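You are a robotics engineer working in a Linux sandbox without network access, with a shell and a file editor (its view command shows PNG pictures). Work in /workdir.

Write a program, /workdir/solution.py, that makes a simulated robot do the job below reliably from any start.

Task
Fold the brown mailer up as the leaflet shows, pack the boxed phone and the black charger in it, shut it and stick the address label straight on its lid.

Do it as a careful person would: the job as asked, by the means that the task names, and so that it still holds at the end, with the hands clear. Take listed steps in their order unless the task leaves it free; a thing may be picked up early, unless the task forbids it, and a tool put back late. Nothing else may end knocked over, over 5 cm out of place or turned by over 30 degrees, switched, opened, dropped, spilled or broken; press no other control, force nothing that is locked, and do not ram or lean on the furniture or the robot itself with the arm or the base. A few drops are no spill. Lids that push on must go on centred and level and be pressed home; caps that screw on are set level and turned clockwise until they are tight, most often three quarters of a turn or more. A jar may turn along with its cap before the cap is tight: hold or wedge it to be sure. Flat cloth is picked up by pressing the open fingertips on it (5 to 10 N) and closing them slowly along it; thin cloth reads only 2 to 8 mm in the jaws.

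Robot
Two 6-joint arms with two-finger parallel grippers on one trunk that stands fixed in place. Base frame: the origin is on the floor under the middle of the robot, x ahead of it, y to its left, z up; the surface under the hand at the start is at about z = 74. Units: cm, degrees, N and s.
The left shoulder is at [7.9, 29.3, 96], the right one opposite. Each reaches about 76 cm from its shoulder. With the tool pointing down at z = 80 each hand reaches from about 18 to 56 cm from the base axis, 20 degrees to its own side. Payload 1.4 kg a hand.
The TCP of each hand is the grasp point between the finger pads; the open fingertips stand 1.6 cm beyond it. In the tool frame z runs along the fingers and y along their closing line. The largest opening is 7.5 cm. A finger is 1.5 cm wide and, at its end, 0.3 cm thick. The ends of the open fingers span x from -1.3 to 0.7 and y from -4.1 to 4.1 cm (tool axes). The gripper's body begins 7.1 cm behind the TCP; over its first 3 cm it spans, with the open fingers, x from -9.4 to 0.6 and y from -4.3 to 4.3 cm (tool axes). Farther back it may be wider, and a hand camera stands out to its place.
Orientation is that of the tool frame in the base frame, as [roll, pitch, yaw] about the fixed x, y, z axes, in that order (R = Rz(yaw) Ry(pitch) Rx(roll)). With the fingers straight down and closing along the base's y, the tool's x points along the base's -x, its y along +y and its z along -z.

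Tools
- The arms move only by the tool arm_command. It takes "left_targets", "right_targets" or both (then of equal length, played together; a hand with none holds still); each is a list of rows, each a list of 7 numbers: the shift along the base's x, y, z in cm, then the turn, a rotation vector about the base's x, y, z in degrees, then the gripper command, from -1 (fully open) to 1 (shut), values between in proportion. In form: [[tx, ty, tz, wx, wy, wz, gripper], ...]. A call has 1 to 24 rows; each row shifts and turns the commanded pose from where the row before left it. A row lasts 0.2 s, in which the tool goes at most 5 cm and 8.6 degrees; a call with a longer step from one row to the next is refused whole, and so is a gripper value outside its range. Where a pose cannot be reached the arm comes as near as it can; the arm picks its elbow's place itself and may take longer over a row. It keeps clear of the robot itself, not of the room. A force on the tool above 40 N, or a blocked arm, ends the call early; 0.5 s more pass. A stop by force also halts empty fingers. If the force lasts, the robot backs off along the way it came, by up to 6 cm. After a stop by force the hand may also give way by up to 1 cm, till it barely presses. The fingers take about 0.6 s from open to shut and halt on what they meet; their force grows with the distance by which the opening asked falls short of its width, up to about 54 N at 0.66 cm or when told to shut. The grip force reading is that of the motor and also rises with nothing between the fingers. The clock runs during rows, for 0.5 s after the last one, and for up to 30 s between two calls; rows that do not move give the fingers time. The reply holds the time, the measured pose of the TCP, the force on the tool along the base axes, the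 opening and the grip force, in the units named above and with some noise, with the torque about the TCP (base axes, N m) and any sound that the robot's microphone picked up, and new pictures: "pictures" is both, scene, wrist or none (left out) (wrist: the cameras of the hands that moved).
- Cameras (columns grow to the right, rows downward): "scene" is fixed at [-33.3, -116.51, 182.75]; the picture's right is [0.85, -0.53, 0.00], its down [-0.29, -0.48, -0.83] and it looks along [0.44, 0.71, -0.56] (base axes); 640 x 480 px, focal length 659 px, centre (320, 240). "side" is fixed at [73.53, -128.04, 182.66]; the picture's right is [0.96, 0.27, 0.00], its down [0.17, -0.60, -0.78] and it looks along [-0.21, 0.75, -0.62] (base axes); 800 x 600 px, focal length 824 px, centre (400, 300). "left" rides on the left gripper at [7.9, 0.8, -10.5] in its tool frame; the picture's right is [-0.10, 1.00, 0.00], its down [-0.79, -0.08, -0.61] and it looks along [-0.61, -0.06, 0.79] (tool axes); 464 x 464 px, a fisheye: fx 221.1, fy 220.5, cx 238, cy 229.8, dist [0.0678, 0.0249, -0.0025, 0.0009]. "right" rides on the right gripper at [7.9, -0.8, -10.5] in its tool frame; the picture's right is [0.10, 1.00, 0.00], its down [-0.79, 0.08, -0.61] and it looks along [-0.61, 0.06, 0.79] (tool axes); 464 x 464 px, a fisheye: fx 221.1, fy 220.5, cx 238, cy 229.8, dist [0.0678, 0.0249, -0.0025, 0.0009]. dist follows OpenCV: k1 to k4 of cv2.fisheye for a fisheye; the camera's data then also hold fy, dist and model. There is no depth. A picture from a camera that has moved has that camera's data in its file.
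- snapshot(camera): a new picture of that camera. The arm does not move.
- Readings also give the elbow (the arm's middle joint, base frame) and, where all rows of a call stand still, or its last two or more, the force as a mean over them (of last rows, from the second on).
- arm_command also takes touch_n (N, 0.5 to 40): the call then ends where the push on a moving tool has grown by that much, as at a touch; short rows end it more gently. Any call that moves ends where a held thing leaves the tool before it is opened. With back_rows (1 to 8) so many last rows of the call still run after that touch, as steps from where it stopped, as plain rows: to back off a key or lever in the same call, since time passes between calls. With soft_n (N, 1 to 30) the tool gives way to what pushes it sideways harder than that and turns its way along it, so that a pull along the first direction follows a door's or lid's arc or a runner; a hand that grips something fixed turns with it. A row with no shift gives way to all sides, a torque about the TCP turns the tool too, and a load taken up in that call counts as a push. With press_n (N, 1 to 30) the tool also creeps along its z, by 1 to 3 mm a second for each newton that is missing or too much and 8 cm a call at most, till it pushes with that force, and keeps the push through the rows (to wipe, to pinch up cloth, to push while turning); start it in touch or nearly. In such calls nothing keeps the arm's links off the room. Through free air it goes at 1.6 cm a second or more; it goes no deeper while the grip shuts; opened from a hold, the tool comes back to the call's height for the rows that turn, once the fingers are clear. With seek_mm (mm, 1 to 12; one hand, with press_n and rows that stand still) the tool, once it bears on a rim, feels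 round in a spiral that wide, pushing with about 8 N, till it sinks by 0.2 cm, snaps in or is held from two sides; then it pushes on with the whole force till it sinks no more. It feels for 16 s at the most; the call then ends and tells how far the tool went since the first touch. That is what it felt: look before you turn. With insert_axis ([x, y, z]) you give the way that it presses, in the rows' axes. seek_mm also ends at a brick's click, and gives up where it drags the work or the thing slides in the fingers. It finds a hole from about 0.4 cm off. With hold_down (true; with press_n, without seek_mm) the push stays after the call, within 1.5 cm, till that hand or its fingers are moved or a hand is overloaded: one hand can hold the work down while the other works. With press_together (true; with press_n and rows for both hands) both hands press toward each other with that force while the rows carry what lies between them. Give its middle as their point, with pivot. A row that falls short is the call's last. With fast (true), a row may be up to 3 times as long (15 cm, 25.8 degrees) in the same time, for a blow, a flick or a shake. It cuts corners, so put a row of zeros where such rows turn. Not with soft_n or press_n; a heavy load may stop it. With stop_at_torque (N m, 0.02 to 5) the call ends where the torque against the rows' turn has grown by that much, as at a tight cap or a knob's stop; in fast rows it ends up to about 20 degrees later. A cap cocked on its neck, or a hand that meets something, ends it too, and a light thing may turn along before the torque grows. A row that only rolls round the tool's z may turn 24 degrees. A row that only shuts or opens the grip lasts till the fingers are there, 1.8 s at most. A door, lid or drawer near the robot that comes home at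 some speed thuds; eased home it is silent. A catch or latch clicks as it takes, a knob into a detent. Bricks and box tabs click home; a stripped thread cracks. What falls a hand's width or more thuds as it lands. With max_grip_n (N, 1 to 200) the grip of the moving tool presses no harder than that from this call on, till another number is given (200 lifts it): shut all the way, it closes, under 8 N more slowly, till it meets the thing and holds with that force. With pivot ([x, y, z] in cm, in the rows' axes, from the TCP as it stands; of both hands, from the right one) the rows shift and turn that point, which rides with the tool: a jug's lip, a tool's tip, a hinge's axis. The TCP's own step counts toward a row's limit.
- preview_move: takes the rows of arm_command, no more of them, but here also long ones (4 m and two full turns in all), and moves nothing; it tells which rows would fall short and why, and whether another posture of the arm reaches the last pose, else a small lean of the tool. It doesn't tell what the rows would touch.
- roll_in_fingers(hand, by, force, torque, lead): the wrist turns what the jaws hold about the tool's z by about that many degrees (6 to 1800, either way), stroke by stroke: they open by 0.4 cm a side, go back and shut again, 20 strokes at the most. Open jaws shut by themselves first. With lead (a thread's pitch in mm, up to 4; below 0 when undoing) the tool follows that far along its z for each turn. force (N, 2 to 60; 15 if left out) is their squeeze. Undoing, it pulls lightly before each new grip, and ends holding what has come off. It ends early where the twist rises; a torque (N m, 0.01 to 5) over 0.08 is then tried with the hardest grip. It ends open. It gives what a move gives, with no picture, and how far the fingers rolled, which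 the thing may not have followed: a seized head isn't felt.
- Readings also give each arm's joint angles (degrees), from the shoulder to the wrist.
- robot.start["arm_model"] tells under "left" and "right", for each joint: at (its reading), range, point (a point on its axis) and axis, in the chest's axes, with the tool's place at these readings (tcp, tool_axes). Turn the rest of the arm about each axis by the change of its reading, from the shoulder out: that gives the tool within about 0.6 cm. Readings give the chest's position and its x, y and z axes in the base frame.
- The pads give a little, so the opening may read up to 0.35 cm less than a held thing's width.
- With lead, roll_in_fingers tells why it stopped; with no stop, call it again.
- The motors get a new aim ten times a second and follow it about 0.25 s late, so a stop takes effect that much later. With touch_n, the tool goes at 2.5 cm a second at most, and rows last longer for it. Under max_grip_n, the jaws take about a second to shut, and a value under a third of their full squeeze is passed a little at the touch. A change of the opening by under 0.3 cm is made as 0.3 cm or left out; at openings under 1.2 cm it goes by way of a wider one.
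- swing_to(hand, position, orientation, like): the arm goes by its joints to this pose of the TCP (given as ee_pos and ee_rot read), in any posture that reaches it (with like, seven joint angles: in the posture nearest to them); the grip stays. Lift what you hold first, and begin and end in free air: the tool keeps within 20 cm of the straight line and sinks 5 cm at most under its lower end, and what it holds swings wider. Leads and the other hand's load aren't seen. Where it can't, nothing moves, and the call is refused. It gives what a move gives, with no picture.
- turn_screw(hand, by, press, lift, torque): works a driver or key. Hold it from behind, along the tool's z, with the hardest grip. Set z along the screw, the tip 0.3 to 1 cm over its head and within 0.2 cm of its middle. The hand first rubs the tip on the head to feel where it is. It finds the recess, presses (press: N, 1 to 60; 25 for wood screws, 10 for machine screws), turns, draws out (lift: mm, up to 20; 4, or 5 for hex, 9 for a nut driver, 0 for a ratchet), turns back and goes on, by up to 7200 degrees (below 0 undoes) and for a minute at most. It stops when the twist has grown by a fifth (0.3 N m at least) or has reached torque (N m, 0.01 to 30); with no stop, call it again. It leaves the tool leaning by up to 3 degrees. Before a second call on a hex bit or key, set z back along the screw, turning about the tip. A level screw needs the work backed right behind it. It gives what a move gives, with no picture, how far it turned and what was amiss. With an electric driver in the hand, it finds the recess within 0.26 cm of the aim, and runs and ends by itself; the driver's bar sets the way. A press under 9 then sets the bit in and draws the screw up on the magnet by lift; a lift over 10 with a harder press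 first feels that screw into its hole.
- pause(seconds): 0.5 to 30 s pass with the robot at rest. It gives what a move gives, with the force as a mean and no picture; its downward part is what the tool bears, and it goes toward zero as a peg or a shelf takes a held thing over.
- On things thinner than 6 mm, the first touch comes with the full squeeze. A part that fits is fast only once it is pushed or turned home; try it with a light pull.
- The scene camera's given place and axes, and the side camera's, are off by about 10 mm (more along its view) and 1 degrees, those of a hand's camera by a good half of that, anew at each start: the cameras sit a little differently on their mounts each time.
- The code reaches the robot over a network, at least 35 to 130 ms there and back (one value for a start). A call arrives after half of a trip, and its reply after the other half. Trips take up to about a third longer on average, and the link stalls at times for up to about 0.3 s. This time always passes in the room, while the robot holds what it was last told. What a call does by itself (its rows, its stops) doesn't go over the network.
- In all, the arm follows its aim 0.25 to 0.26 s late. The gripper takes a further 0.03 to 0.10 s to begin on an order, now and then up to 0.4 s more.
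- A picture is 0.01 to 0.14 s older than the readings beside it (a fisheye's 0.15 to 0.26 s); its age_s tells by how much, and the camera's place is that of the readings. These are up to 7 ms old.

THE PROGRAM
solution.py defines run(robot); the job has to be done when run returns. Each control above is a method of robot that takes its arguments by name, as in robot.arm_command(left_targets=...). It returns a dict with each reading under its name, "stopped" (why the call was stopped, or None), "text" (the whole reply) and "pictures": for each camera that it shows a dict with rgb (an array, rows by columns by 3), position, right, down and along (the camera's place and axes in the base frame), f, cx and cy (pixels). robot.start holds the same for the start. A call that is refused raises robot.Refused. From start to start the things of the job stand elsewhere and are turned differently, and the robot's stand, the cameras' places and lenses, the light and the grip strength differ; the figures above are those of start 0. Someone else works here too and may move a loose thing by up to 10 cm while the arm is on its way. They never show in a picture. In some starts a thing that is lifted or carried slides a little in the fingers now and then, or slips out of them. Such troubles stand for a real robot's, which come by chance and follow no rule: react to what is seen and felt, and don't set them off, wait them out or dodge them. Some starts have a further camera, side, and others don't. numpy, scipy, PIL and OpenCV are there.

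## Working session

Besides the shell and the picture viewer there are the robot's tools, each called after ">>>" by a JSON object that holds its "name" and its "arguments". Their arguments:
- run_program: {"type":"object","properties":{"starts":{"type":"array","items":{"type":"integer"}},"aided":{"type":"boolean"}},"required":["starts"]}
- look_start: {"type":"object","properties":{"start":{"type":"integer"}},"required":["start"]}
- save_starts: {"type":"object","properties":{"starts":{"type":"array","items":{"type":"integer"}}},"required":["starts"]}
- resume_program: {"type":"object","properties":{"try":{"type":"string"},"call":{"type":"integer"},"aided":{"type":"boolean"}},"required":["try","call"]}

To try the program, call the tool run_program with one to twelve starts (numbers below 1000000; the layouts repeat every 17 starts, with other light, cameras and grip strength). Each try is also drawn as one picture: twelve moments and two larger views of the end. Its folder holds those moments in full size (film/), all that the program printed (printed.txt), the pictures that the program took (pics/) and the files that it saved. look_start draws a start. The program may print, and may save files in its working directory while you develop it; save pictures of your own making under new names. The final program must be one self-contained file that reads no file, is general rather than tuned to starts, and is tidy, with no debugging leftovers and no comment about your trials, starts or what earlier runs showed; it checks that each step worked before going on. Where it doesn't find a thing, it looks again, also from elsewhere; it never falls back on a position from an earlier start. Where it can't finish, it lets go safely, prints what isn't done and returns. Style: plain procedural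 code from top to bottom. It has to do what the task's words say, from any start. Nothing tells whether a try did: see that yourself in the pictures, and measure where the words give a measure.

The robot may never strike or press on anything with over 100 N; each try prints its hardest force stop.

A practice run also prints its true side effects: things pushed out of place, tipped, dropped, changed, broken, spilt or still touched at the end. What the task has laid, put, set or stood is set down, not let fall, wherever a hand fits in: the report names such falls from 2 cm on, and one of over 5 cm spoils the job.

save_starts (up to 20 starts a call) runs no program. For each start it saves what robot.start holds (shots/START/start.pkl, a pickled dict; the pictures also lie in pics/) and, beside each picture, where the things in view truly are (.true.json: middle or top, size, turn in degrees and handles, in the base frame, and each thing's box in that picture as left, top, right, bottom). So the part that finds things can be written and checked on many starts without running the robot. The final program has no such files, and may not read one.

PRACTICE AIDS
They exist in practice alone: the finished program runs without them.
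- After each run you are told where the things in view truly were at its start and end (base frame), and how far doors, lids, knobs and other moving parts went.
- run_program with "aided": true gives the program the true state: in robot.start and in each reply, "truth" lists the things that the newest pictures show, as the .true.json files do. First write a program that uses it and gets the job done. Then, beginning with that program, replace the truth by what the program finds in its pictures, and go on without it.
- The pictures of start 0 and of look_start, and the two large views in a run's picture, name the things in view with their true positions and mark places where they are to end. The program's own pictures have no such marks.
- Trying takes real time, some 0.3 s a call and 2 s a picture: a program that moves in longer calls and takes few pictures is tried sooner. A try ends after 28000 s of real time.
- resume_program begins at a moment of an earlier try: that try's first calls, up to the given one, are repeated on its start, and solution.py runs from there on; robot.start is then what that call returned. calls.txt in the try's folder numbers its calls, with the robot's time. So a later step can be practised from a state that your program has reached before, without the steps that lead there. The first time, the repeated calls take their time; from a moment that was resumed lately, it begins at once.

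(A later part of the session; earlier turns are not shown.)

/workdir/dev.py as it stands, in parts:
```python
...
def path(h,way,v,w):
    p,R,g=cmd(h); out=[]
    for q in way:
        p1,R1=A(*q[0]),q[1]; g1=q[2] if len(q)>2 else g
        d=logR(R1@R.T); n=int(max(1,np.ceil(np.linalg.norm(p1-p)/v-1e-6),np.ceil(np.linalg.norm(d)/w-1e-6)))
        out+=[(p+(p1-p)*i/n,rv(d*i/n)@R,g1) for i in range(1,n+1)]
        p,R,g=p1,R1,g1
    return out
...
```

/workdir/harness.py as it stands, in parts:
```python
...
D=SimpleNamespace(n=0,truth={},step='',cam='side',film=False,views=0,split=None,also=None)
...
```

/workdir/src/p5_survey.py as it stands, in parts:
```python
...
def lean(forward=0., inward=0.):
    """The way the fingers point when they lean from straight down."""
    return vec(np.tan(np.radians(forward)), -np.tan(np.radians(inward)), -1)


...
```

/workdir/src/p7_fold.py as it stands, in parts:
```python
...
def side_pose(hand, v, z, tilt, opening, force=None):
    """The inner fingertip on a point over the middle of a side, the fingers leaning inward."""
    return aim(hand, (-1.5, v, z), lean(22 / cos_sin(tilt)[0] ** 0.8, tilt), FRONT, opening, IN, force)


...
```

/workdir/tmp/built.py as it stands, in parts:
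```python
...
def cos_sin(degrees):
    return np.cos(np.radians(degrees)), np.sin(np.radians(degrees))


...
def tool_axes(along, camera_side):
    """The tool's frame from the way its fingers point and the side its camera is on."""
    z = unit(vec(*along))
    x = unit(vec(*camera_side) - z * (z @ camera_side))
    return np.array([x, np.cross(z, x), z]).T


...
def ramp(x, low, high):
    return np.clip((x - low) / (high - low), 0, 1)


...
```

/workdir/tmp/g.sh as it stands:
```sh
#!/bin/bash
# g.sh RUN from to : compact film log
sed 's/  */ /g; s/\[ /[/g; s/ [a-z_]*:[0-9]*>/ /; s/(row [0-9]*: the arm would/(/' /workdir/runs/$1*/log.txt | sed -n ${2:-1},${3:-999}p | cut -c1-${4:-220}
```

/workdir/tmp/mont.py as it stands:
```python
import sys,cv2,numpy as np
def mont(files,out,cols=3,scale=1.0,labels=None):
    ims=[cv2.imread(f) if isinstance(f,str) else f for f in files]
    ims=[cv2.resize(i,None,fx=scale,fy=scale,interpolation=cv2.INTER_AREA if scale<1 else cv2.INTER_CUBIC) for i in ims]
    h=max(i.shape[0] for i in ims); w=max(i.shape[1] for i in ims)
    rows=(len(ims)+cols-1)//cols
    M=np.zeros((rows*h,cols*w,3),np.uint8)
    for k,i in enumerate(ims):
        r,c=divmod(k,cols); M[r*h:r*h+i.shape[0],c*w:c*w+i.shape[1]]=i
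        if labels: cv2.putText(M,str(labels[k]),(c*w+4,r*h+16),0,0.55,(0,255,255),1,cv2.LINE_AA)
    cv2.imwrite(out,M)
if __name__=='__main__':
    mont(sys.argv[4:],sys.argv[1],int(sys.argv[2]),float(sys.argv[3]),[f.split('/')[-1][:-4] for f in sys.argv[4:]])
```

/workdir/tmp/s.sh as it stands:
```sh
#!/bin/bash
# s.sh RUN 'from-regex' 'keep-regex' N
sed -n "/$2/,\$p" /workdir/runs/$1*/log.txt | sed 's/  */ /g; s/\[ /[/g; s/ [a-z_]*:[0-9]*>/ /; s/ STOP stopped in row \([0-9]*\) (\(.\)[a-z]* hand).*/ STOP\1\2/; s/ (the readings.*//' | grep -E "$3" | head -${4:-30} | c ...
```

>>> {"name": "resume_program", "arguments": {"try": "112_start109", "call": 229, "aided": true}}

```text
start 109: the program ran to its end; ended at 467 s after 100 calls; force stops 0; side effects: none; picture: runs/113_start109/film.png
truly, at the start (base frame, cm): brown mailer middle [28.9, 8.1, 74.1], turned -71.0 degrees; boxed phone middle [52.8, -14.0, 74.8], turned 10.0 degrees; brown mailer inside top [29.3, 8.3, 74.3], turned -71.0 degrees; black charger middle [28.2, -22.0, 75.0], turned 24.0 degrees; address label middle [35.3, 43.9, 81.5], turned -55.0 degrees; brown mailer left back ear middle [33.1, 22.1, 74.1], turned to 0.0 degrees (shut 90.0, open 0.0); brown mailer back wall middle [37.1, 11.0, 74.1], turned to -0.0 degrees (shut 90.0, open 0.0); brown mailer left lid wing middle [41.5, 24.2, 74.1], turned to 0.0 degrees (shut 90.0, open 0.0); brown mailer lid middle [45.1, 13.7, 74.1], turned to -0.0 degrees (shut 90.0, open 0.0); brown mailer left outer wall middle [24.7, 20.5, 74.1], turned to -0.0 degrees (shut 90.0, open 0.0); brown mailer left wall top middle [23.5, 23.9, 74.1], turned to 0.0 degrees (shut 90.0, open 0.0); brown mailer right front ear middle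 [24.7, -5.9, 74.1], turned to -0.0 degrees (shut 90.0, open 0.0); brown mailer left inner wall middle [22.3, 27.2, 74.1], turned to 0.0 degrees (shut 90.0, open 0.0); brown mailer right wall top middle [34.3, -7.6, 74.1], turned to 0.0 degrees (shut 90.0, open 0.0); brown mailer right outer wall middle [33.2, -4.3, 74.1], turned to -0.0 degrees (shut 90.0, open 0.0); brown mailer right inner wall middle [35.5, -11.0, 74.1], turned to 0.0 degrees (shut 90.0, open 0.0)
truly, at the end (base frame, cm): brown mailer middle [40.0, 1.4, 74.1], turned -89.0 degrees; boxed phone middle [54.3, -17.9, 74.8], turned 1.0 degrees; brown mailer inside top [40.4, 1.4, 74.3], turned -89.0 degrees; black charger middle [50.5, -26.8, 75.0], turned 1.0 degrees; address label middle [35.3, 43.9, 81.5], turned -55.0 degrees; brown mailer left front ear middle [36.7, 11.2, 77.3], turned to 81.7 degrees (shut 90.0, open 0.0); brown mailer left lid wing middle [45.2, 12.6, 85.9], turned to 0.0 degrees (shut 90.0, open 0.0); brown mailer left back ear middle [42.8, 10.9, 77.3], turned to 91.7 degrees (shut 90.0, open 0.0); brown mailer lid middle [45.4, 1.5, 85.9], turned to 0.1 degrees (shut 90.0, open 0.0); brown mailer left outer wall middle [39.8, 14.5, 74.2], turned to 0.4 degrees (shut 90.0, open 0.0); brown mailer front wall middle [34.5, 1.3, 77.4], turned to 88.2 degrees (shut 90.0, open 0.0); brown mailer left wall top middle [39.7, 18.1, 74.2], turned to 0.8 degrees (shut 90.0, open 0.0); brown mailer right lid wing middle [45.6, -9.6, 85.9], turned to 0.1 degrees (shut 90.0, open 0.0); brown mailer tuck flap middle [45.3, 1.5, 94.0], turned to 0.2 degrees (shut 90.0, open 0.0); brown mailer back wall middle [45.4, 1.5, 77.4], turned to 90.1 degrees (shut 90.0, open 0.0); brown mailer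 left inner wall middle [39.6, 21.6, 74.3], turned to 0.2 degrees (shut 90.0, open 0.0)
truly, parts that move: brown mailer left back ear turns from 90 (shut) to 0 (open) degrees: 0 at the start, 0 to 172 on the way, 91.7 at the end; brown mailer back wall turns from 90 (shut) to 0 (open) degrees: -0 at the start, -0.4 to 90.3 on the way, 90.1 at the end; brown mailer left lid wing turns from 90 (shut) to 0 (open) degrees: 0 at the start, 0 to 0 on the way, 0 at the end; brown mailer lid turns from 90 (shut) to 0 (open) degrees: -0 at the start, -0.3 to 0.3 on the way, 0.1 at the end; brown mailer left outer wall turns from 90 (shut) to 0 (open) degrees: -0 at the start, -0.5 to 6.7 on the way, 0.4 at the end; brown mailer left wall top turns from 90 (shut) to 0 (open) degrees: 0 at the start, -0.1 to 1.2 on the way, 0.8 at the end; brown mailer right front ear turns from 90 (shut) to 0 (open) degrees: -0 at the start, -76.6 to 172 on the way, 89.5 at the end; brown mailer left inner wall turns from 90 (shut) to 0 (open) degrees: 0 at the start, 0 to 0.3 on the way, 0.2 at the end
end roll the left side in M(40.0,1.4,1,t0) bw=90 fw=88 lbe=92 lfe=82 rbe=90 rfe=90 riw=99 row=90 rwt=80
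```

```bash
cd /workdir && bash tmp/g.sh 113 14 70 250 | sed 's/M(\([^)]*\)) /M\1 /; s/lbe=[0-9]* lfe=[0-9]* //' 
```

```text
#253 turn_back_wall:85 L[2.8 9.7 3.6] w0.23 g51 F[0 0 7] R[-0.2 9.5 10.8] w4.03 g0 F[2 1 0] M39.2,1.3,-3,t0 bw=89 fw=77 rbe=85 rfe=85
#255 rise:43 R[-0.3 9.6 13.3] w4.03 g0 F[0 -1 -2] 
#256 look:65 L[2.8 9.7 3.6] w0.23 g51 F[0 0 4] R[-3. 17.1 18.9] w0.00 g38 F[-2 0 -1] M39.2,1.3,-3,t0 bw=89 fw=77 rbe=85 rfe=85
 LOOK 38.0,0.5,-3 z-0.0 m0.65 1s bk=89 fw=78 rbe=85 rfe=86 | T M39.2,1.3,-3,t0 bw=89 fw=77 lbe=94 lfe=82 rbe=85 rfe=85
#259 square_front_wall:228 L[2.2 9.4 3.6] w0.23 g52 F[0 0 4] R[-9. 4.8 5.2] w0.00 g38 F[0 0 0] M39.2,1.2,-3,t0 bw=89 fw=77 rbe=85 rfe=85
#261 square_front_wall:229 L[2.2 9.4 3.6] w0.23 g52 F[0 0 5] R[-7.6 5.1 5. ] w0.00 g38 F[-4 -1 0] M39.2,1.2,-3,t0 bw=89 fw=78 rbe=85 rfe=85
#263 square_front_wall:229 L[2.2 9.4 3.6] w0.23 g51 F[1 1 6] R[-6.2 5. 5. ] w0.00 g38 F[-3 -1 0] M39.2,1.2,-3,t0 bw=89 fw=90 rbe=85 rfe=85
#265 square_front_wall:229 L[2.2 9.4 3.6] w0.23 g51 F[0 1 3] R[-5.1 5.3 5.1] w0.00 g38 F[-5 -3 0] M39.6,1.1,0,t0 bw=89 fw=92 rbe=85 rfe=85
#267 square_front_wall:229 L[2.2 9.4 3.6] w0.23 g51 F[0 1 4] R[-4.3 5.5 5.2] w0.00 g39 F[-4 -2 0] M40.1,0.9,2,t0 bw=89 fw=93 rbe=85 rfe=85
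#269 square_front_wall:230 L[2.2 9.4 3.6] w0.23 g51 F[0 0 4] R[-5.4 5.1 5.1] w0.00 g39 F[0 0 1] M40.1,0.9,2,t0 bw=89 fw=92 rbe=85 rfe=85
#271 square_front_wall:230 L[2.2 9.4 3.6] w0.23 g51 F[1 0 4] R[-8.7 5.4 5.8] w0.00 g39 F[1 0 -1] M40.1,0.9,2,t0 bw=89 fw=92 rbe=85 rfe=85
#273 square_front_wall:230 L[2.2 9.4 3.6] w0.23 g51 F[-1 1 5] R[-8.8 5.3 10.2] w0.00 g39 F[0 -1 -2] M40.1,0.9,2,t0 bw=89 fw=92 rbe=85 rfe=85
#275 raise_side:259 L[2.3 10. 3.5] w0.23 g51 F[0 0 5] R[-8.8 5.3 10.2] w0.00 g39 F[1 0 -1] M40.1,1.0,2,t7 bw=89 fw=92 low=7 rbe=85 rfe=85
#277 raise_side:260 L[2.3 10. 3.5] w0.23 g51 F[-1 0 5] R[-1.1 25.8 2.2] w0.00 g39 F[0 0 1] M40.1,1.0,2,t7 bw=89 fw=92 low=7 rbe=85 rfe=85
#279 raise_side:261 L[2.4 10.2 3.5] w0.23 g51 F[1 -1 5] R[-1.6 22.6 1.5] w0.00 g38 F[0 -4 0] M40.3,1.5,2,t7 bw=90 fw=92 low=7 rbe=85 rfe=85
#281 raise_side:262 L[2.3 10.2 3.5] w0.23 g51 F[0 5 2] R[-1.6 20.9 3.8] w0.00 g39 F[0 -3 -2] M40.3,1.9,2,t0 bw=90 fw=92 rbe=85 rfe=85 riw=10 row=14 rwt=10
#283 raise_side:262 L[2.3 10.2 3.5] w0.23 g51 F[0 5 3] R[-1.7 19.3 6.2] w0.00 g39 F[1 -3 -1] M40.3,1.9,2,t0 bw=90 fw=91 rbe=85 rfe=85 riw=13 row=24 rwt=14
#285 raise_side:262 L[2.3 10.1 3.5] w0.23 g51 F[0 3 3] R[-2.1 17.5 8. ] w0.00 g39 F[0 -2 -2] M40.2,1.8,2,t0 bw=90 fw=91 rbe=85 rfe=86 riw=9 row=39 rwt=10
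#287 raise_side:262 L[2.2 10.1 3.5] w0.23 g51 F[-1 3 4] R[-2.1 17.5 8. ] w0.00 g39 F[0 -1 -1] M40.2,1.8,2,t0 bw=90 fw=91 rbe=85 rfe=86 riw=9 row=39 rwt=10
#289 raise_side:264 L[2.2 10. 3.5] w0.23 g51 F[0 3 3] R[-1.5 14.9 8.2] w6.00 g0 F[0 -1 2] M40.2,1.7,2,t0 bw=90 fw=91 rbe=85 rfe=88 riw=6 row=70 rwt=7
#291 roll_side:280 L[2.2 10. 3.5] w0.23 g51 F[0 3 3] R[-1.8 12. 8.3] w6.76 g0 F[-1 0 0] M40.2,1.7,2,t0 bw=90 fw=91 rbe=89 rfe=89 riw=6 row=86 rwt=6
#293 roll_side:280 L[2.2 10. 3.5] w0.23 g51 F[0 3 2] R[-1.9 10. 7.4] w7.07 g0 F[-2 -3 2] M40.2,1.7,2,t0 bw=90 fw=91 rbe=90 rfe=90 riw=13 row=90 rwt=17
#295 roll_side:280 L[2.2 10. 3.5] w0.23 g51 F[-1 4 4] R[-2.1 8.4 5.3] w5.78 g0 F[0 -2 0] M40.2,1.7,2,t0 bw=90 fw=90 rbe=90 rfe=90 riw=11 row=90 rwt=77
#297 roll_side:280 L[2.2 10. 3.5] w0.23 g51 F[0 3 3] R[-2.2 7.9 4.5] w6.19 g1 F[-1 -1 1] M40.2,1.7,2,t0 bw=90 fw=90 rbe=90 rfe=90 riw=9 row=90 rwt=91
#299 roll_side:283 L[2.2 10. 3.5] w0.23 g51 F[-2 3 2] R[-2. 7.4 3.8] w5.89 g0 F[-2 -1 2] M40.2,1.6,2,t0 bw=90 fw=90 rbe=90 rfe=90 riw=15 row=90 rwt=99
#301 roll_side:283 L[2.2 9.9 3.5] w0.23 g52 F[-1 3 4] R[-1.4 8. 2.6] w3.91 g0 F[-2 -1 3] M40.2,1.6,2,t0 bw=90 fw=90 rbe=90 rfe=90 riw=44 row=90 rwt=99
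#303 roll_side:283 L[2.2 9.9 3.5] w0.23 g51 F[-1 3 3] R[-1.4 8. 2.6] w3.91 g1 F[-3 -1 2] M40.2,1.6,2,t0 bw=90 fw=90 rbe=90 rfe=90 riw=44 row=90 rwt=99
#305 roll_side:286 L[2.3 10. 3.5] w0.23 g52 F[1 2 1] R[-1.3 9.2 2.2] w0.87 g51 F[1 1 5] M40.2,1.7,2,t0 bw=90 fw=87 rbe=90 rfe=90 riw=110 row=90 rwt=70
#307 roll_side:288 L[2.3 9.8 3.5] w0.23 g51 F[0 4 3] R[-1.5 9.4 2.1] w1.25 g0 F[1 1 1] M40.1,1.5,2,t0 bw=90 fw=87 rbe=90 rfe=90 riw=100 row=90 rwt=79
#309 roll_side:289 L[2.3 9.8 3.5] w0.23 g51 F[0 3 3] R[-1.5 9.4 2.1] w1.06 g6 F[1 1 1] M40.1,1.5,2,t0 bw=90 fw=87 rbe=90 rfe=90 riw=101 row=90 rwt=80
#311 roll_side:292 L[2.3 9.8 3.5] w0.23 g50 F[0 2 4] R[-1.6 9.4 1.9] w1.03 g6 F[0 0 6] click, click M40.1,1.5,2,t0 bw=90 fw=88 rbe=90 rfe=90 riw=100 row=90 rwt=80
#313 let_go:52 L[2.3 9.8 3.5] w0.23 g51 F[-1 3 3] R[-1.5 9.4 2.1] w1.03 g5 F[1 1 2] M40.1,1.5,2,t0 bw=90 fw=88 rbe=90 rfe=90 riw=100 row=90 rwt=80
#315 let_go:54 L[2.3 9.8 3.5] w0.23 g51 F[0 2 3] R[-1.6 9.5 2. ] w4.03 g0 F[1 0 0] M40.1,1.5,1,t0 bw=90 fw=88 rbe=90 rfe=90 riw=99 row=90 rwt=80
#317 let_go:55 L[2.2 9.8 3.5] w0.23 g51 F[-2 2 4] R[-4.9 10.2 9.3] w4.03 g0 F[2 2 -2] M40.0,1.5,1,t0 bw=90 fw=88 rbe=90 rfe=90 riw=99 row=90 rwt=80
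#319 rise:43 R[-5.3 10.5 13.2] w4.03 g0 F[1 -1 -2] 
#320 look:65 L[2.2 9.7 3.5] w0.23 g50 F[-1 2 3] R[-2.2 17.4 18.6] w1.82 g0 F[0 0 0] M40.0,1.5,1,t0 bw=90 fw=88 rbe=90 rfe=90 riw=99 row=90 rwt=80
 LOOK 38.8,0.4,0 z-0.0 m0.59 4s bk=90 fw=90 rbe=92 rfe=93 rl=98 rr=80 rw=92 | T M40.0,1.5,1,t0 bw=90 fw=88 lbe=92 lfe=82 rbe=90 rfe=90 riw=99 row=90 rwt=80
#323 let_go:52 L[2.3 9.9 3.6] w0.23 g51 F[0 0 0] R[-4.1 17. 18.7] w0.00 g40 F[-2 -1 0] M40.0,1.4,1,t0 bw=90 fw=88 rbe=90 rfe=90 riw=99 row=90 rwt=80
#325 let_go:54 L[2.3 9.9 3.6] w4.03 g0 F[0 0 1] R[-4.1 17. 18.7] w0.00 g39 F[-1 -1 0] M40.0,1.4,1,t0 bw=90 fw=88 rbe=90 rfe=90 riw=99 row=90 rwt=80
#327 let_go:55 L[-2. 9.6 10.5] w4.03 g0 F[1 0 -1] R[-4.1 17. 18.7] w0.00 g40 F[0 0 0] M40.0,1.4,1,t0 bw=90 fw=88 rbe=90 rfe=90 riw=99 row=90 rwt=80
 done cpu 6s M40.0,1.4,1,t0 bw=90 fw=88 rbe=90 rfe=90 riw=99 row=90 rwt=80
```

```bash
cd /workdir && grep -nE '^#(28[0-9]|29[0-5]) ' runs/112_start109/log.txt | sed 's/  */ /g' | cut -c1-160; for r in 102 104 108 111 112 118; do echo "-- $r"; bash tmp/s.sh 112_start$r '^== 10' 'roll_side:(280|283|286)|click|LOOK|==' 13 200 | sed 's/lbe=[0-9]* //g; s/LOOK.*| T/LOOK/'; done
```

```text
259:#280 fold_side:304>roll_side:286 R[-1.8 8.9 0.8] w1.86 g0 F[ 2 1 -2] 
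260:#281 fold_side:304>roll_side:286 R[-1.9 9.2 0.8] w0.84 g52 F[ 1 2 -1] 
261:#282 fold_side:304>roll_side:288 R[-1.9 9.2 1.4] w1.25 g0 F[ 0 2 -1] 
262:#283 fold_side:304>roll_side:289 R[-1.9 9.2 1.4] w0.87 g30 F[2 3 0] 
263:#284 fold_side:304>roll_side:292 R[-2. 9.2 1.3] w0.87 g29 F[1 1 4] 
264:#285 fold_side:304>roll_side:292 R[-2.2 9.2 1. ] w0.87 g30 F[ 0 1 16] 
265:#286 fold_side:305>let_go:52 R[-2.1 9.1 1.3] w0.87 g29 F[-2 -2 2] 
266:#287 fold_side:305>let_go:54 R[-2.1 9. 1.3] w3.99 g0 F[-2 -1 1] 
267:#288 fold_side:305>let_go:55 R[-5.2 9.9 8.6] w3.99 g0 F[ 1 -1 -2] 
268:#289 look:63>rise:43 R[-5.4 9.8 13.1] w3.99 g0 F[ 0 -1 -2] 
269:#290 side_locked:312>look:65 R[-2.3 16.8 18.7] w1.60 g0 F[-3 -1 -2] 
271:#292 side_locked:316>let_go:52 L[2.5 9.7 3.6] w0.23 g51 F[1 0 0] 
272:#293 side_locked:316>let_go:54 L[2.5 9.7 3.6] w4.03 g0 F[ 0 -1 0] 
273:#294 side_locked:316>let_go:55 L[-1.8 9.2 10.6] w4.03 g0 F[ 2 -1 0] 
-- 102
== 10 roll the right side in @245
 LOOK M(38.6,0.7,-1,t0) bw=90 fw=84 lfe=97 rbe=88 rfe=93
#269 roll_side:280 R[-1.8 7.4 5.2] w6.17 g0 F[0 -3 4] 
#270 roll_side:283 R[-1.4 7.9 2.6] w3.89 g1 F[-2 -1 2] 
#271 roll_side:286 R[-1.4 9.1 2.1] w0.86 g54 F[0 0 4] 
#276 roll_side:286 R[-2.2 8.7 0.8] w2.83 g0 F[-1 -1 1] 
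#277 roll_side:286 R[-2.2 9.3 0.9] w0.86 g51 F[1 2 0] 
#282 roll_side:286 R[-2.7 9.7 0.6] w2.40 g0 F[1 2 0] STOP2r
 LOOK M(38.7,0.5,1,t0) bw=90 fw=81 lfe=97 rbe=89 rfe=87 riw=64 row=51 rwt=49
#297 roll_side:280 R[-2.5 7.9 4.6] w6.12 g2 F[-3 -1 3] 
#298 roll_side:283 R[-1.3 5.3 4.8] w5.62 g50 F[-5 -7 12] 
#299 roll_side:286 R[-1.1 5.7 4.6] w5.14 g54 F[-5 -2 16] 
#300 roll_side:286 R[-1.1 6.1 4.5] w4.42 g53 F[-4 -1 17] 
-- 104
== 10 roll the right side in @247
 LOOK M(37.6,-5.8,-2,t0) bw=89 fw=84 lfe=87 rbe=90 rfe=93
#271 roll_side:280 R[-1.6 7.8 5.1] w6.14 g0 F[2 -3 3] 
#272 roll_side:283 R[-1. 7.9 2.5] w3.85 g1 F[-2 -1 3] 
#273 roll_side:286 R[-1. 9.2 2.1] w0.86 g58 F[1 0 6] 
#277 roll_side:292 R[-1.4 9.4 1.6] w1.01 g6 F[0 0 12] click, click 
 LOOK M(38.6,-5.5,1,t0) bw=90 fw=88 lfe=87 rbe=90 rfe=90 riw=99 row=90 rwt=80
== 11 roll the left side in @287
#298 roll_side:280 L[-1.9 8.1 4.3] w6.10 g0 F[-1 2 0] 
#299 roll_side:283 L[-1.6 8.7 2.5] w3.76 g1 F[-1 3 3] 
#300 roll_side:286 L[-1.3 9.5 2. ] w0.88 g33 F[2 -1 4] 
#305 roll_side:286 L[-2.1 10. 0.7] w2.77 g0 F[1 0 -1] STOP2l
 LOOK M(39.0,-5.8,0,t0) bw=89 fw=88 lfe=90 liw=99 low=90 lwt=80 rbe=90 rfe=90 riw=105 r
-- 108
== 10 roll the right side in @221
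 LOOK M(38.8,-1.0,-1,t0) bw=91 fw=84 l=-4 lfe=84 rbe=91 rfe=93
#245 roll_side:280 R[-1.9 7.4 4.9] w6.12 g0 F[0 0 0] 
#246 roll_side:283 R[-1.3 8.3 2.6] w3.04 g0 F[-2 -5 1] 
#247 roll_side:286 R[-1.1 9. 1.9] w1.93 g1 F[0 0 0] STOP9r
#248 roll_side:286 R[-1.4 9.2 1.8] w0.84 g54 F[1 1 2] 
#253 roll_side:286 R[-2. 8.8 1. ] w2.80 g0 F[-1 -1 0] 
#254 roll_side:286 R[-2. 9.4 1.1] w0.84 g54 F[2 3 1] 
#259 roll_side:286 R[-2.6 9.6 0.6] w2.48 g0 F[-1 -1 2] STOP2r
 LOOK M(39.4,-1.0,2,t0) bw=91 fw=79 lfe=84 rbe=90 rfe=86 riw=72 row=52 rwt=34
#274 roll_side:280 R[-2.6 8.2 4.7] w6.12 g1 F[1 -4 2] 
#275 roll_side:283 R[-1.4 5.8 4.8] w5.53 g54 F[-6 -9 12] 
#276 roll_side:286 R[-1.2 6.3 4.7] w5.04 g54 F[-5 -5 18] 
-- 111
== 10 roll the right side in @200
 LOOK M(38.3,1.1,-4,t0) bw=87 fw=85 lfe=84 rbe=88 rfe=94
#224 roll_side:280 R[-1.9 7.7 4.9] w6.14 g0 F[0 -2 0] 
#225 roll_side:283 R[-1.4 7.9 2.6] w3.89 g0 F[-2 -3 3] 
#226 roll_side:286 R[-1.3 9.2 2. ] w0.86 g54 F[0 1 4] 
#231 roll_side:286 R[-1.9 9. 0.8] w2.79 g0 F[-2 -1 0] 
#232 roll_side:286 R[-1.9 9.3 0.9] w0.86 g58 F[1 2 1] 
#237 roll_side:286 R[-2.6 9.8 0.4] w2.77 g0 F[1 0 2] 
#238 roll_side:286 R[-2.1 9.4 0.9] w0.84 g58 F[2 2 0] 
#243 roll_side:286 R[-1.9 9.3 1. ] w0.84 g58 F[1 2 0] click, click 
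#244 roll_side:286 R[-1.9 9.3 1. ] w0.84 g58 F[1 2 -1] 
 LOOK M(38.5,1.4,-4,t0) bw=87 fw=88 lfe=84 rbe=90 rfe=90 riw=100 row=90 rwt=79
== 11 roll the left side in @254
-- 112
== 10 roll the right side in @200
 LOOK M(40.2,-1.3,-3,t0) bw=87 fw=81 lfe=92 rbe=86 rfe=92
#224 roll_side:280 R[-2. 7.7 4.5] w6.14 g0 F[-1 -1 0] 
#225 roll_side:283 R[-1.3 8. 2.6] w3.89 g0 F[-2 -2 3] 
#226 roll_side:286 R[-1.3 9.1 2.3] w0.85 g57 F[0 1 5] 
#231 roll_side:286 R[-2. 8.7 0.8] w2.77 g1 F[-2 -1 0] 
#232 roll_side:286 R[-1.9 9.1 0.9] w0.85 g56 F[0 3 -1] 
#237 roll_side:286 R[-2.5 9.5 0.5] w2.77 g0 F[-1 0 4] 
#238 roll_side:286 R[-1.8 9.2 1. ] w0.85 g57 F[2 3 -2] 
#243 roll_side:286 R[-1.9 9.1 1.1] w0.85 g57 F[2 3 1] 
#244 roll_side:286 R[-1.9 9.1 1.1] w0.85 g57 F[2 3 -1] 
#249 roll_side:286 R[-2.3 10. 0.5] w2.81 g0 F[1 -1 6] 
#250 roll_side:286 R[-1.8 9.1 0.8] w0.85 g57 F[2 3 0] 
-- 118
== 10 roll the right side in @229
 LOOK M(36.9,0.7,2,t0) bw=86 fw=72 lfe=93 rbe=91 rfe=94
#253 roll_side:280 R[-2. 7.6 4.8] w6.09 g0 F[1 -2 2] 
#254 roll_side:283 R[-1.4 8. 2.9] w3.93 g1 F[-2 -3 4] 
#255 roll_side:286 R[-1.3 9.3 2.5] w0.84 g58 F[-2 -1 7] 
#260 roll_side:286 R[-1.6 8.7 1.4] w2.83 g3 F[0 0 3] 
#261 roll_side:286 R[-2.1 9.4 1.3] w0.84 g54 F[0 1 -1] 
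#266 roll_side:286 R[-2.2 9.3 0.6] w2.35 g0 F[-1 0 1] STOP2r
 LOOK M(38.1,0.8,6,t0) bw=87 fw=74 lfe=93 rbe=90 rfe=86 riw=73 row=52 rwt=34
#281 roll_side:280 R[-2.5 7.5 4.7] w6.26 g0 F[2 0 0] 
#282 roll_side:283 R[-1.5 6.9 5.5] w4.56 g39 F[-6 -8 20] 
#283 roll_side:286 R[-1.3 7.2 5.4] w4.43 g58 F[-7 -5 24] 
#284 roll_side:286 R[-1.3 7.2 5.4] w4.37 g58 F[-6 -6 24] 
```

```bash
cd /workdir && cat > solution.py <<'E'
import sys; sys.path.insert(0,'/workdir')
import harness
from harness import *
def lead():
    hand='right'
    def astride(v, z, opening, push=0.):
        return aim(hand, (-1.5, v, z), lean(22, 0), opening=opening, force=-UP * push)
    S.holder='left'
    go(hand, astride(9.5,1.7,0), rest=1)
    go(hand, astride(9.5,0.7,0), speed=1, rest=1)
    for w in (0.35,0.7,1.0,1.3):
        go(hand, astride(9.5,0.7,w), rest=3)
    go(hand, astride(9.5,2,1.3), rest=1)
    go(hand, astride(9.5,2,0), rest=3)
    for w in (0.5,0.8):
        go(hand, astride(9.5,2,w), rest=3)
    go(hand, astride(9.5,0.7,0.8), speed=0.5, rest=1)
def run(robot):
    harness.run(robot, until=10, film=(10,), resume='112_start109', at=255, start=11, lead=lead)
E
```

```text
(no output)
```

>>> {"name": "resume_program", "arguments": {"try": "112_start109", "call": 255, "aided": true}}

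```text
start 109: the program ran to its end; ended at 449 s after 23 calls; force stops 0; side effects: parcel left back ear is still touched; parcel right side is still touched; parcel right inner is still touched; picture: runs/114_start109/film.png
truly, at the start (base frame, cm): brown mailer middle [28.9, 8.1, 74.1], turned -71.0 degrees; boxed phone middle [52.8, -14.0, 74.8], turned 10.0 degrees; brown mailer inside top [29.3, 8.3, 74.3], turned -71.0 degrees; black charger middle [28.2, -22.0, 75.0], turned 24.0 degrees; address label middle [35.3, 43.9, 81.5], turned -55.0 degrees; brown mailer left back ear middle [33.1, 22.1, 74.1], turned to 0.0 degrees (shut 90.0, open 0.0); brown mailer back wall middle [37.1, 11.0, 74.1], turned to -0.0 degrees (shut 90.0, open 0.0); brown mailer left lid wing middle [41.5, 24.2, 74.1], turned to 0.0 degrees (shut 90.0, open 0.0); brown mailer lid middle [45.1, 13.7, 74.1], turned to -0.0 degrees (shut 90.0, open 0.0); brown mailer left outer wall middle [24.7, 20.5, 74.1], turned to -0.0 degrees (shut 90.0, open 0.0); brown mailer left wall top middle [23.5, 23.9, 74.1], turned to 0.0 degrees (shut 90.0, open 0.0); brown mailer right front ear middle [24.7, -5.9, 74.1], turned to -0.0 degrees (shut 90.0, open 0.0); brown mailer left inner wall middle [22.3, 27.2, 74.1], turned to 0.0 degrees (shut 90.0, open 0.0); brown mailer right wall top middle [34.3, -7.6, 74.1], turned to 0.0 degrees (shut 90.0, open 0.0); brown mailer right outer wall middle [33.2, -4.3, 74.1], turned to -0.0 degrees (shut 90.0, open 0.0); brown mailer right inner wall middle [35.5, -11.0, 74.1], turned to 0.0 degrees (shut 90.0, open 0.0)
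truly, at the end (base frame, cm): brown mailer middle [39.8, 1.4, 74.1], turned -90.0 degrees; boxed phone middle [54.3, -17.9, 74.8], turned 1.0 degrees; brown mailer inside top [40.2, 1.4, 74.3], turned -90.0 degrees; black charger middle [50.5, -26.8, 75.0], turned 1.0 degrees; address label middle [35.3, 43.9, 81.5], turned -55.0 degrees; brown mailer right front ear middle [36.5, -8.2, 77.5], turned to 89.5 degrees (shut 90.0, open 0.0); brown mailer left back ear middle [42.7, 10.8, 77.3], turned to 92.3 degrees (shut 90.0, open 0.0); brown mailer right outer wall middle [39.8, -8.5, 77.4], turned to 89.8 degrees (shut 90.0, open 0.0); brown mailer right inner wall middle [39.8, -7.8, 77.6], turned to 101.9 degrees (shut 90.0, open 0.0); brown mailer left front ear middle [36.4, 11.2, 77.5], turned to 81.7 degrees (shut 90.0, open 0.0); brown mailer right wall top middle [39.8, -8.1, 80.7], turned to 78.4 degrees (shut 90.0, open 0.0); brown mailer left outer wall middle [39.7, 14.5, 74.2], turned to 0.4 degrees (shut 90.0, open 0.0); brown mailer right back ear middle [42.8, -8.1, 77.3], turned to 89.5 degrees (shut 90.0, open 0.0); brown mailer left lid wing middle [45.1, 12.5, 85.9], turned to 0.0 degrees (shut 90.0, open 0.0); brown mailer left wall top middle [39.7, 18.1, 74.2], turned to 0.8 degrees (shut 90.0, open 0.0); brown mailer front wall middle [34.1, 1.3, 77.4], turned to 84.3 degrees (shut 90.0, open 0.0)
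truly, parts that move: brown mailer left back ear turns from 90 (shut) to 0 (open) degrees: 0 at the start, 0 to 94.2 on the way, 92.3 at the end; brown mailer back wall turns from 90 (shut) to 0 (open) degrees: -0 at the start, -0 to 90.2 on the way, 90.2 at the end; brown mailer left lid wing turns from 90 (shut) to 0 (open) degrees: 0 at the start, 0 to 0 on the way, 0 at the end; brown mailer lid turns from 90 (shut) to 0 (open) degrees: -0 at the start, -0 to 0.1 on the way, 0.1 at the end; brown mailer left outer wall turns from 90 (shut) to 0 (open) degrees: -0 at the start, -0 to 6.5 on the way, 0.4 at the end; brown mailer left wall top turns from 90 (shut) to 0 (open) degrees: 0 at the start, 0 to 0.9 on the way, 0.8 at the end; brown mailer right front ear turns from 90 (shut) to 0 (open) degrees: -0 at the start, -0 to 90.1 on the way, 89.5 at the end; brown mailer left inner wall turns from 90 (shut) to 0 (open) degrees: 0 at the start, 0 to 0.3 on the way, 0.3 at the end
end roll the left side in M(39.8,1.4,0,t0) bw=18 fw=84 lbe=92 lfe=82 rbe=90 rfe=90 riw=102 row=90 rwt=78
```

```bash
cd /workdir && cat > tmp/f.sh <<'E'
#!/bin/bash
# film log, one hand: f.sh RUN from to dropregex
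bash /workdir/tmp/g.sh $1 ${2:-1} ${3:-999} 300 | sed -E 's/M\(([^)]*)\) /M\1 /; s/ (lbe|lfe)=[0-9-]*//g' | sed -E "s/${4:-zzzz}//g"
E
bash tmp/f.sh 114 1 30 'L\[[^R]*'
```

```text
at 255
resumed 11 54.2
#256 R[-1.4 9.2 2.1] w0.87 g51 F[1 1 5] M40.2,1.7,2,t0 bw=18 fw=89 rbe=90 rfe=90 riw=111 row=90 rwt=69
#258 R[-1.4 9.2 2. ] w0.87 g51 F[-2 -2 12] M40.2,1.7,2,t0 bw=18 fw=89 rbe=90 rfe=90 riw=111 row=90 rwt=69
#260 R[-1.4 9.2 2. ] w0.87 g51 F[-2 0 11] M40.2,1.7,2,t0 bw=18 fw=89 rbe=90 rfe=90 riw=111 row=90 rwt=69
#262 R[-1.4 9.2 2. ] w0.91 g18 F[-3 -2 10] M40.2,1.7,2,t0 bw=18 fw=89 rbe=90 rfe=90 riw=111 row=90 rwt=69
#264 R[-1.3 9.4 1. ] w1.06 g4 F[-2 0 3] M40.1,1.5,2,t0 bw=18 fw=85 rbe=90 rfe=90 riw=105 row=90 rwt=75
#266 R[-1.3 9.4 1. ] w1.37 g0 F[0 0 2] M40.1,1.5,2,t0 bw=18 fw=85 rbe=90 rfe=90 riw=104 row=90 rwt=76
#268 R[-1.7 9.6 1.2] w1.37 g0 F[0 1 -2] M40.0,1.4,2,t0 bw=18 fw=84 rbe=90 rfe=90 riw=103 row=90 rwt=76
#270 R[-2.1 9.6 1.2] w0.87 g51 F[-1 0 -1] M39.8,1.4,1,t0 bw=18 fw=84 rbe=90 rfe=90 riw=102 row=90 rwt=78
#272 R[-2.1 9.6 1.2] w0.87 g31 F[0 2 0] M39.8,1.4,0,t0 bw=18 fw=84 rbe=90 rfe=90 riw=102 row=90 rwt=78
#274 R[-2.1 9.5 1.2] w0.95 g8 F[0 2 0] M39.8,1.4,0,t0 bw=18 fw=84 rbe=90 rfe=90 riw=102 row=90 rwt=78
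#276 R[-2.2 9.6 1. ] w0.95 g8 F[-2 -1 6] M39.8,1.4,0,t0 bw=18 fw=84 rbe=90 rfe=90 riw=102 row=90 rwt=78
```

```bash
cd /workdir && cat > tmp/c1.py <<'E'
import sys; sys.path.insert(0,'/workdir/src')
from p7_fold import *
def frame(fw,tilt): return tool_axes(lean(fw/cos_sin(tilt)[0]**0.8,tilt),FRONT)
for u0,fw in((-1.5,22),(-0.8,24),(-0.7,26),(-0.4,27)):
    out=[]
    for angle,radius,tilt in((100,4.3,55),(135,3.8,52),(165,4,40),(180,4.5,32),(195,5.2,22),(210,5.7,12),(240,5.6,0),(270,5.6,0)):
        c,s=cos_sin(angle); v,z=9.5+radius*c+.45*s,6.65+radius*s-.45*c
        R=frame(fw,tilt); w=min(7,max(0.8,(10.2-v)/cos_sin(tilt)[0]+5*ramp(angle,150,100)))
        sg=np.sign(R[:,1]@IN); tip=vec(u0,v,z); tcp=tip-R@vec(0,sg*w/2,1.6)
        back=max((tcp+R@vec(-9.4,y,zz))[0] for y in(-4.3,4.3) for zz in(-7.1,-10.1))
        e=np.array([tcp+R@vec(.7,sg*(w/2+t*(.3+.25*d)),1.6-d) for d in np.arange(0,8.7,.1) for t in(0,1)])
        m=(e[:,1]<9.7)&(e[:,2]<6.7)
        out.append(f"{angle}: b{5.24-back:.1f} f{(e[m,0].min()+5.24) if m.any() else 9:.1f}")
    print(u0,fw,' | '.join(out))
E
python tmp/c1.py
```

```text
-1.5 22 100: b1.2 f9.0 | 135: b1.2 f9.0 | 165: b1.2 f9.0 | 180: b1.2 f9.0 | 195: b1.3 f2.6 | 210: b1.3 f2.0 | 240: b1.3 f1.1 | 270: b1.3 f0.7
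-0.8 24 100: b0.9 f9.0 | 135: b0.9 f9.0 | 165: b0.9 f9.0 | 180: b0.9 f9.0 | 195: b1.0 f3.2 | 210: b1.0 f2.5 | 240: b1.0 f1.6 | 270: b1.0 f1.2
-0.7 26 100: b1.3 f9.0 | 135: b1.3 f9.0 | 165: b1.2 f9.0 | 180: b1.3 f9.0 | 195: b1.3 f3.3 | 210: b1.3 f2.6 | 240: b1.3 f1.5 | 270: b1.3 f1.0
-0.4 27 100: b1.3 f9.0 | 135: b1.2 f9.0 | 165: b1.2 f9.0 | 180: b1.2 f9.0 | 195: b1.2 f3.5 | 210: b1.2 f2.8 | 240: b1.2 f1.7 | 270: b1.2 f1.2
```

```bash
cd /workdir && cat > solution.py <<'E'
import sys; sys.path.insert(0,'/workdir')
import harness
from harness import *
def lead():
    S.holder='left'; D.also='right'
    def pose(angle, radius, tilt, push, pull=0.):
        c, s = cos_sin(angle)
        v, z = 9.5 + radius * c + 0.45 * s, 6.65 + radius * s - 0.45 * c
        return side_pose('right', v, z, tilt, min(7, (10.2 - v) / cos_sin(tilt)[0] + 5 * ramp(angle, 150, 100)),
                         vec(0, -s, c) * push + vec(0, c, s) * pull)
    go('right',S.command['right'])
    for p in (pose(100, 4.3, 55, 2), pose(120, 4, 55, 3), pose(135, 3.8, 52, 3), pose(150, 3.8, 46, 3),
       pose(165, 4, 40, 3), pose(180, 4.5, 32, 3, 1)): go('right',p,speed=1.2)
def run(robot):
    harness.run(robot, until=10, film=(10,), resume='112_start103', at=270, start=11, lead=lead)
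E
grep -nE '^#(26[0-9]|27[0-3]) ' runs/112_start103/log.txt | sed 's/  */ /g' | cut -c1-160
```

```text
238:#260 look:63>rise:43 R[ 0.7 9.4 13.3] w4.01 g0 F[ 1 0 -1] 
239:#261 hold_back_wall_up:220>look:65 R[-3.2 17. 18.8] w0.00 g44 F[-2 -1 0] 
241:#263 fold_side:300>square_front_wall:228 R[-9.1 5. 5.3] w0.00 g44 F[0 0 0] 
242:#264 fold_side:300>square_front_wall:229 R[-4.5 5.4 5.2] w0.00 g44 F[-3 -1 1] 
243:#265 fold_side:300>square_front_wall:230 R[-8.7 5.2 10.2] w0.00 g44 F[ 0 -1 -2] 
244:#266 fold_side:303>raise_side:259 L[ 2.1 10.1 3.7] w0.22 g59 F[ 1 -1 3] 
245:#267 fold_side:303>raise_side:260 R[-1.6 25.7 2.3] w0.00 g44 F[1 1 1] 
246:#268 fold_side:303>raise_side:261 R[-1.6 22.6 1.6] w0.00 g44 F[ 1 -3 0] 
247:#269 fold_side:303>raise_side:262 L[ 1.9 10.1 3.7] w0.20 g59 F[-1 2 4] R[-2.1 17.3 7.9] w0.00 g44 F[-2 -2 -2] 
248:#270 fold_side:303>raise_side:264 R[-1.4 14.8 8.2] w5.99 g0 F[ 1 -1 -1] 
249:#271 fold_side:304>roll_side:280 R[-1.8 8.6 5.5] w6.11 g0 F[ -5 -11 9] 
250:#272 fold_side:304>roll_side:283 R[0.9 7.4 6.5] w3.84 g0 F[ -7 -10 22] 
251:#273 fold_side:304>roll_side:286 R[1.9 5.4 7.3] w0.00 g0 F[0 0 2] STOP stopped in row 11 (right hand): the force on the tool passed its limit at 40 N (the r
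```

>>> {"name": "resume_program", "arguments": {"try": "112_start103", "call": 270, "aided": true}}

```text
start 103: the program ran to its end; ended at 447 s after 22 calls; force stops 1, the hardest at 40 N; side effects: parcel left back ear is still touched; parcel right roll is still touched; parcel right inner is still touched; parcel right dust is still touched; picture: runs/115_start103/film.png
truly, at the start (base frame, cm): brown mailer middle [42.8, -1.6, 74.1], turned -113.0 degrees; boxed phone middle [70.6, -26.2, 74.8], turned -13.0 degrees; brown mailer inside top [43.2, -1.8, 74.3], turned -113.0 degrees; black charger middle [51.1, -29.2, 75.0], turned -120.0 degrees; address label middle [57.8, 30.5, 81.5], turned -52.0 degrees; brown mailer front wall middle [34.9, 1.8, 74.1], turned to 0.0 degrees (shut 90.0, open 0.0); brown mailer right inner wall middle [34.9, -20.2, 74.1], turned to 0.0 degrees (shut 90.0, open 0.0); brown mailer right wall top middle [36.2, -17.0, 74.1], turned to 0.0 degrees (shut 90.0, open 0.0); brown mailer left front ear middle [39.7, 12.7, 74.1], turned to -0.0 degrees (shut 90.0, open 0.0); brown mailer right outer wall middle [37.7, -13.7, 74.1], turned to -0.0 degrees (shut 90.0, open 0.0); brown mailer right front ear middle [30.3, -9.2, 74.1], turned to -0.0 degrees (shut 90.0, open 0.0); brown mailer right back ear middle [46.0, -15.9, 74.1], turned to 0.0 degrees (shut 90.0, open 0.0); brown mailer left outer wall middle [48.0, 10.4, 74.1], turned to -0.0 degrees (shut 90.0, open 0.0); brown mailer left wall top middle [49.4, 13.7, 74.1], turned to 0.0 degrees (shut 90.0, open 0.0); brown mailer right lid wing middle [54.2, -18.6, 74.1], turned to 0.0 degrees (shut 90.0, open 0.0); brown mailer left inner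 wall middle [50.8, 16.9, 74.1], turned to 0.0 degrees (shut 90.0, open 0.0)
truly, at the end (base frame, cm): brown mailer middle [38.3, 3.0, 74.1], turned -101.0 degrees; boxed phone middle [39.7, -35.7, 74.8], turned -2.0 degrees; brown mailer inside top [38.7, 2.9, 74.3], turned -101.0 degrees; black charger middle [51.1, -29.2, 75.0], turned -120.0 degrees; address label middle [57.8, 30.5, 81.5], turned -52.0 degrees; brown mailer left back ear middle [43.3, 11.0, 77.4], turned to 105.1 degrees (shut 90.0, open 0.0); brown mailer right wall top middle [36.4, -6.5, 81.0], turned to 11.9 degrees (shut 90.0, open 0.0); brown mailer left front ear middle [37.3, 13.1, 77.3], turned to 83.7 degrees (shut 90.0, open 0.0); brown mailer right outer wall middle [36.3, -6.6, 77.4], turned to 91.0 degrees (shut 90.0, open 0.0); brown mailer right inner wall middle [36.5, -5.6, 84.4], turned to 1.5 degrees (shut 90.0, open 0.0); brown mailer right back ear middle [39.7, -6.4, 77.4], turned to 104.6 degrees (shut 90.0, open 0.0); brown mailer left outer wall middle [40.9, 15.8, 74.2], turned to 0.5 degrees (shut 90.0, open 0.0); brown mailer right front ear middle [33.5, -4.9, 77.3], turned to 109.0 degrees (shut 90.0, open 0.0); brown mailer right lid wing middle [42.4, -9.2, 85.8], turned to -3.6 degrees (shut 90.0, open 0.0); brown mailer left lid wing middle [46.7, 12.6, 85.9], turned to 0.0 degrees (shut 90.0, open 0.0); brown mailer back wall middle [43.8, 1.9, 77.4], turned to 86.5 degrees (shut 90.0, open 0.0)
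truly, parts that move: brown mailer front wall turns from 90 (shut) to 0 (open) degrees: 0 at the start, 0 to 160.2 on the way, 92 at the end; brown mailer right inner wall turns from 90 (shut) to 0 (open) degrees: 0 at the start, -0.1 to 7.9 on the way, 1.5 at the end; brown mailer right wall top turns from 90 (shut) to 0 (open) degrees: 0 at the start, -0.1 to 11.9 on the way, 11.9 at the end; brown mailer left front ear turns from 90 (shut) to 0 (open) degrees: -0 at the start, -74.6 to 172.1 on the way, 83.7 at the end; brown mailer right outer wall turns from 90 (shut) to 0 (open) degrees: -0 at the start, -0.9 to 91 on the way, 91 at the end; brown mailer right front ear turns from 90 (shut) to 0 (open) degrees: -0 at the start, -74.6 to 172.1 on the way, 109 at the end; brown mailer right back ear turns from 90 (shut) to 0 (open) degrees: 0 at the start, 0 to 172 on the way, 104.6 at the end; brown mailer left outer wall turns from 90 (shut) to 0 (open) degrees: -0 at the start, -0.1 to 7.8 on the way, 0.5 at the end
end roll the left side in M(38.3,3.0,-11,t0) bw=86 fw=80 lbe=105 lfe=84 rbe=105 rfe=109 rlw=-4 row=91 rwt=12
```

```bash
cd /workdir && bash tmp/f.sh 115 1 30 'L\[[^R]*'; cat tmp/v.py; ls runs/115*/pics | head -30
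```

```text
at 270
resumed 11 42.9
#271 R[-1.4 14.8 8.2] w5.99 g0 F[1 -1 2] M40.1,-0.5,3,t0 bw=86 fw=80 rbe=90 rfe=88 riw=6 row=70 rwt=6
#274 R[-1.8 10.9 8.3] w6.79 g0 F[1 -2 0] M40.0,-0.5,2,t0 bw=86 fw=80 rbe=90 rfe=90 riw=6 row=90 rwt=7
#277 R[-2. 9.8 7.2] w7.08 g0 F[-1 -2 1] M38.6,0.4,-7,t1 bw=86 fw=80 rbe=90 rfe=90 riw=7 row=90 rwt=9
#280 R[-2.4 9.5 6.1] w6.48 g0 F[0 -2 0] M37.7,1.2,-12,t0 bw=86 fw=80 rbe=90 rfe=90 riw=6 row=90 rwt=8
#283 R[-2.2 9.5 5.5] w5.36 g0 F[-2 -6 0] M37.8,1.5,-12,t0 bw=86 fw=80 rbe=91 rfe=90 rlw=-6 row=90 rwt=6
#286 R[-2.1 9.2 5.4] w5.74 g0 F[-2 -7 5] M38.0,2.2,-12,t0 bw=86 fw=80 rbe=92 rfe=92 rlw=-6 row=90 rwt=6
#289 R[-1.7 8.6 5.5] w6.12 g0 F[-5 -12 11] M38.3,3.0,-11,t0 bw=86 fw=80 rbe=104 rfe=109 rlw=-4 row=91 rwt=12
# usage: v.py run cam cols scale [from to] [crop x0 y0 x1 y1]
import glob,cv2,sys,os
sys.path.insert(0,'/workdir/tmp')
from mont import mont
a=sys.argv
d=glob.glob(f'/workdir/runs/{a[1]}*')[0]
fs=sorted((f for c in a[2].split(',') for f in glob.glob(f'{d}/pics/*{c}.png')),key=lambda f:int(os.path.basename(f).split('_')[0]))
fs=[f for f in fs if not os.path.basename(f).startswith('000')]
if len(a)>6: fs=fs[int(a[5]):int(a[6])]
ims=[]
for f in fs:
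    i=cv2.imread(f)
    if i.shape[0]==464: i=i[::-1,::-1].copy()
    if len(a)>7: x0,y0,x1,y1=map(int,a[7:11]); i=i[y0:y1,x0:x1]
    ims.append(i)
print(len(fs)); mont(ims,'/workdir/tmp/a.png',int(a[3]),float(a[4]),[os.path.basename(f)[:-4] for f in fs])
313_side.json
313_side.png
314_right.json
314_right.png
316_side.json
316_side.png
317_right.json
317_right.png
319_side.json
319_side.png
320_right.json
320_right.png
322_side.json
322_side.png
323_right.json
323_right.png
325_side.json
325_side.png
326_right.json
326_right.png
328_side.json
328_side.png
329_right.json
329_right.png
331_side.json
331_side.png
332_right.json
332_right.png
```

```bash
cd /workdir && python tmp/v.py 115 side 3 1.6 0 6 250 130 560 380 && cp tmp/a.png tmp/b.png && python tmp/v.py 115 right 3 0.9 0 6
```

```text
6
6
```

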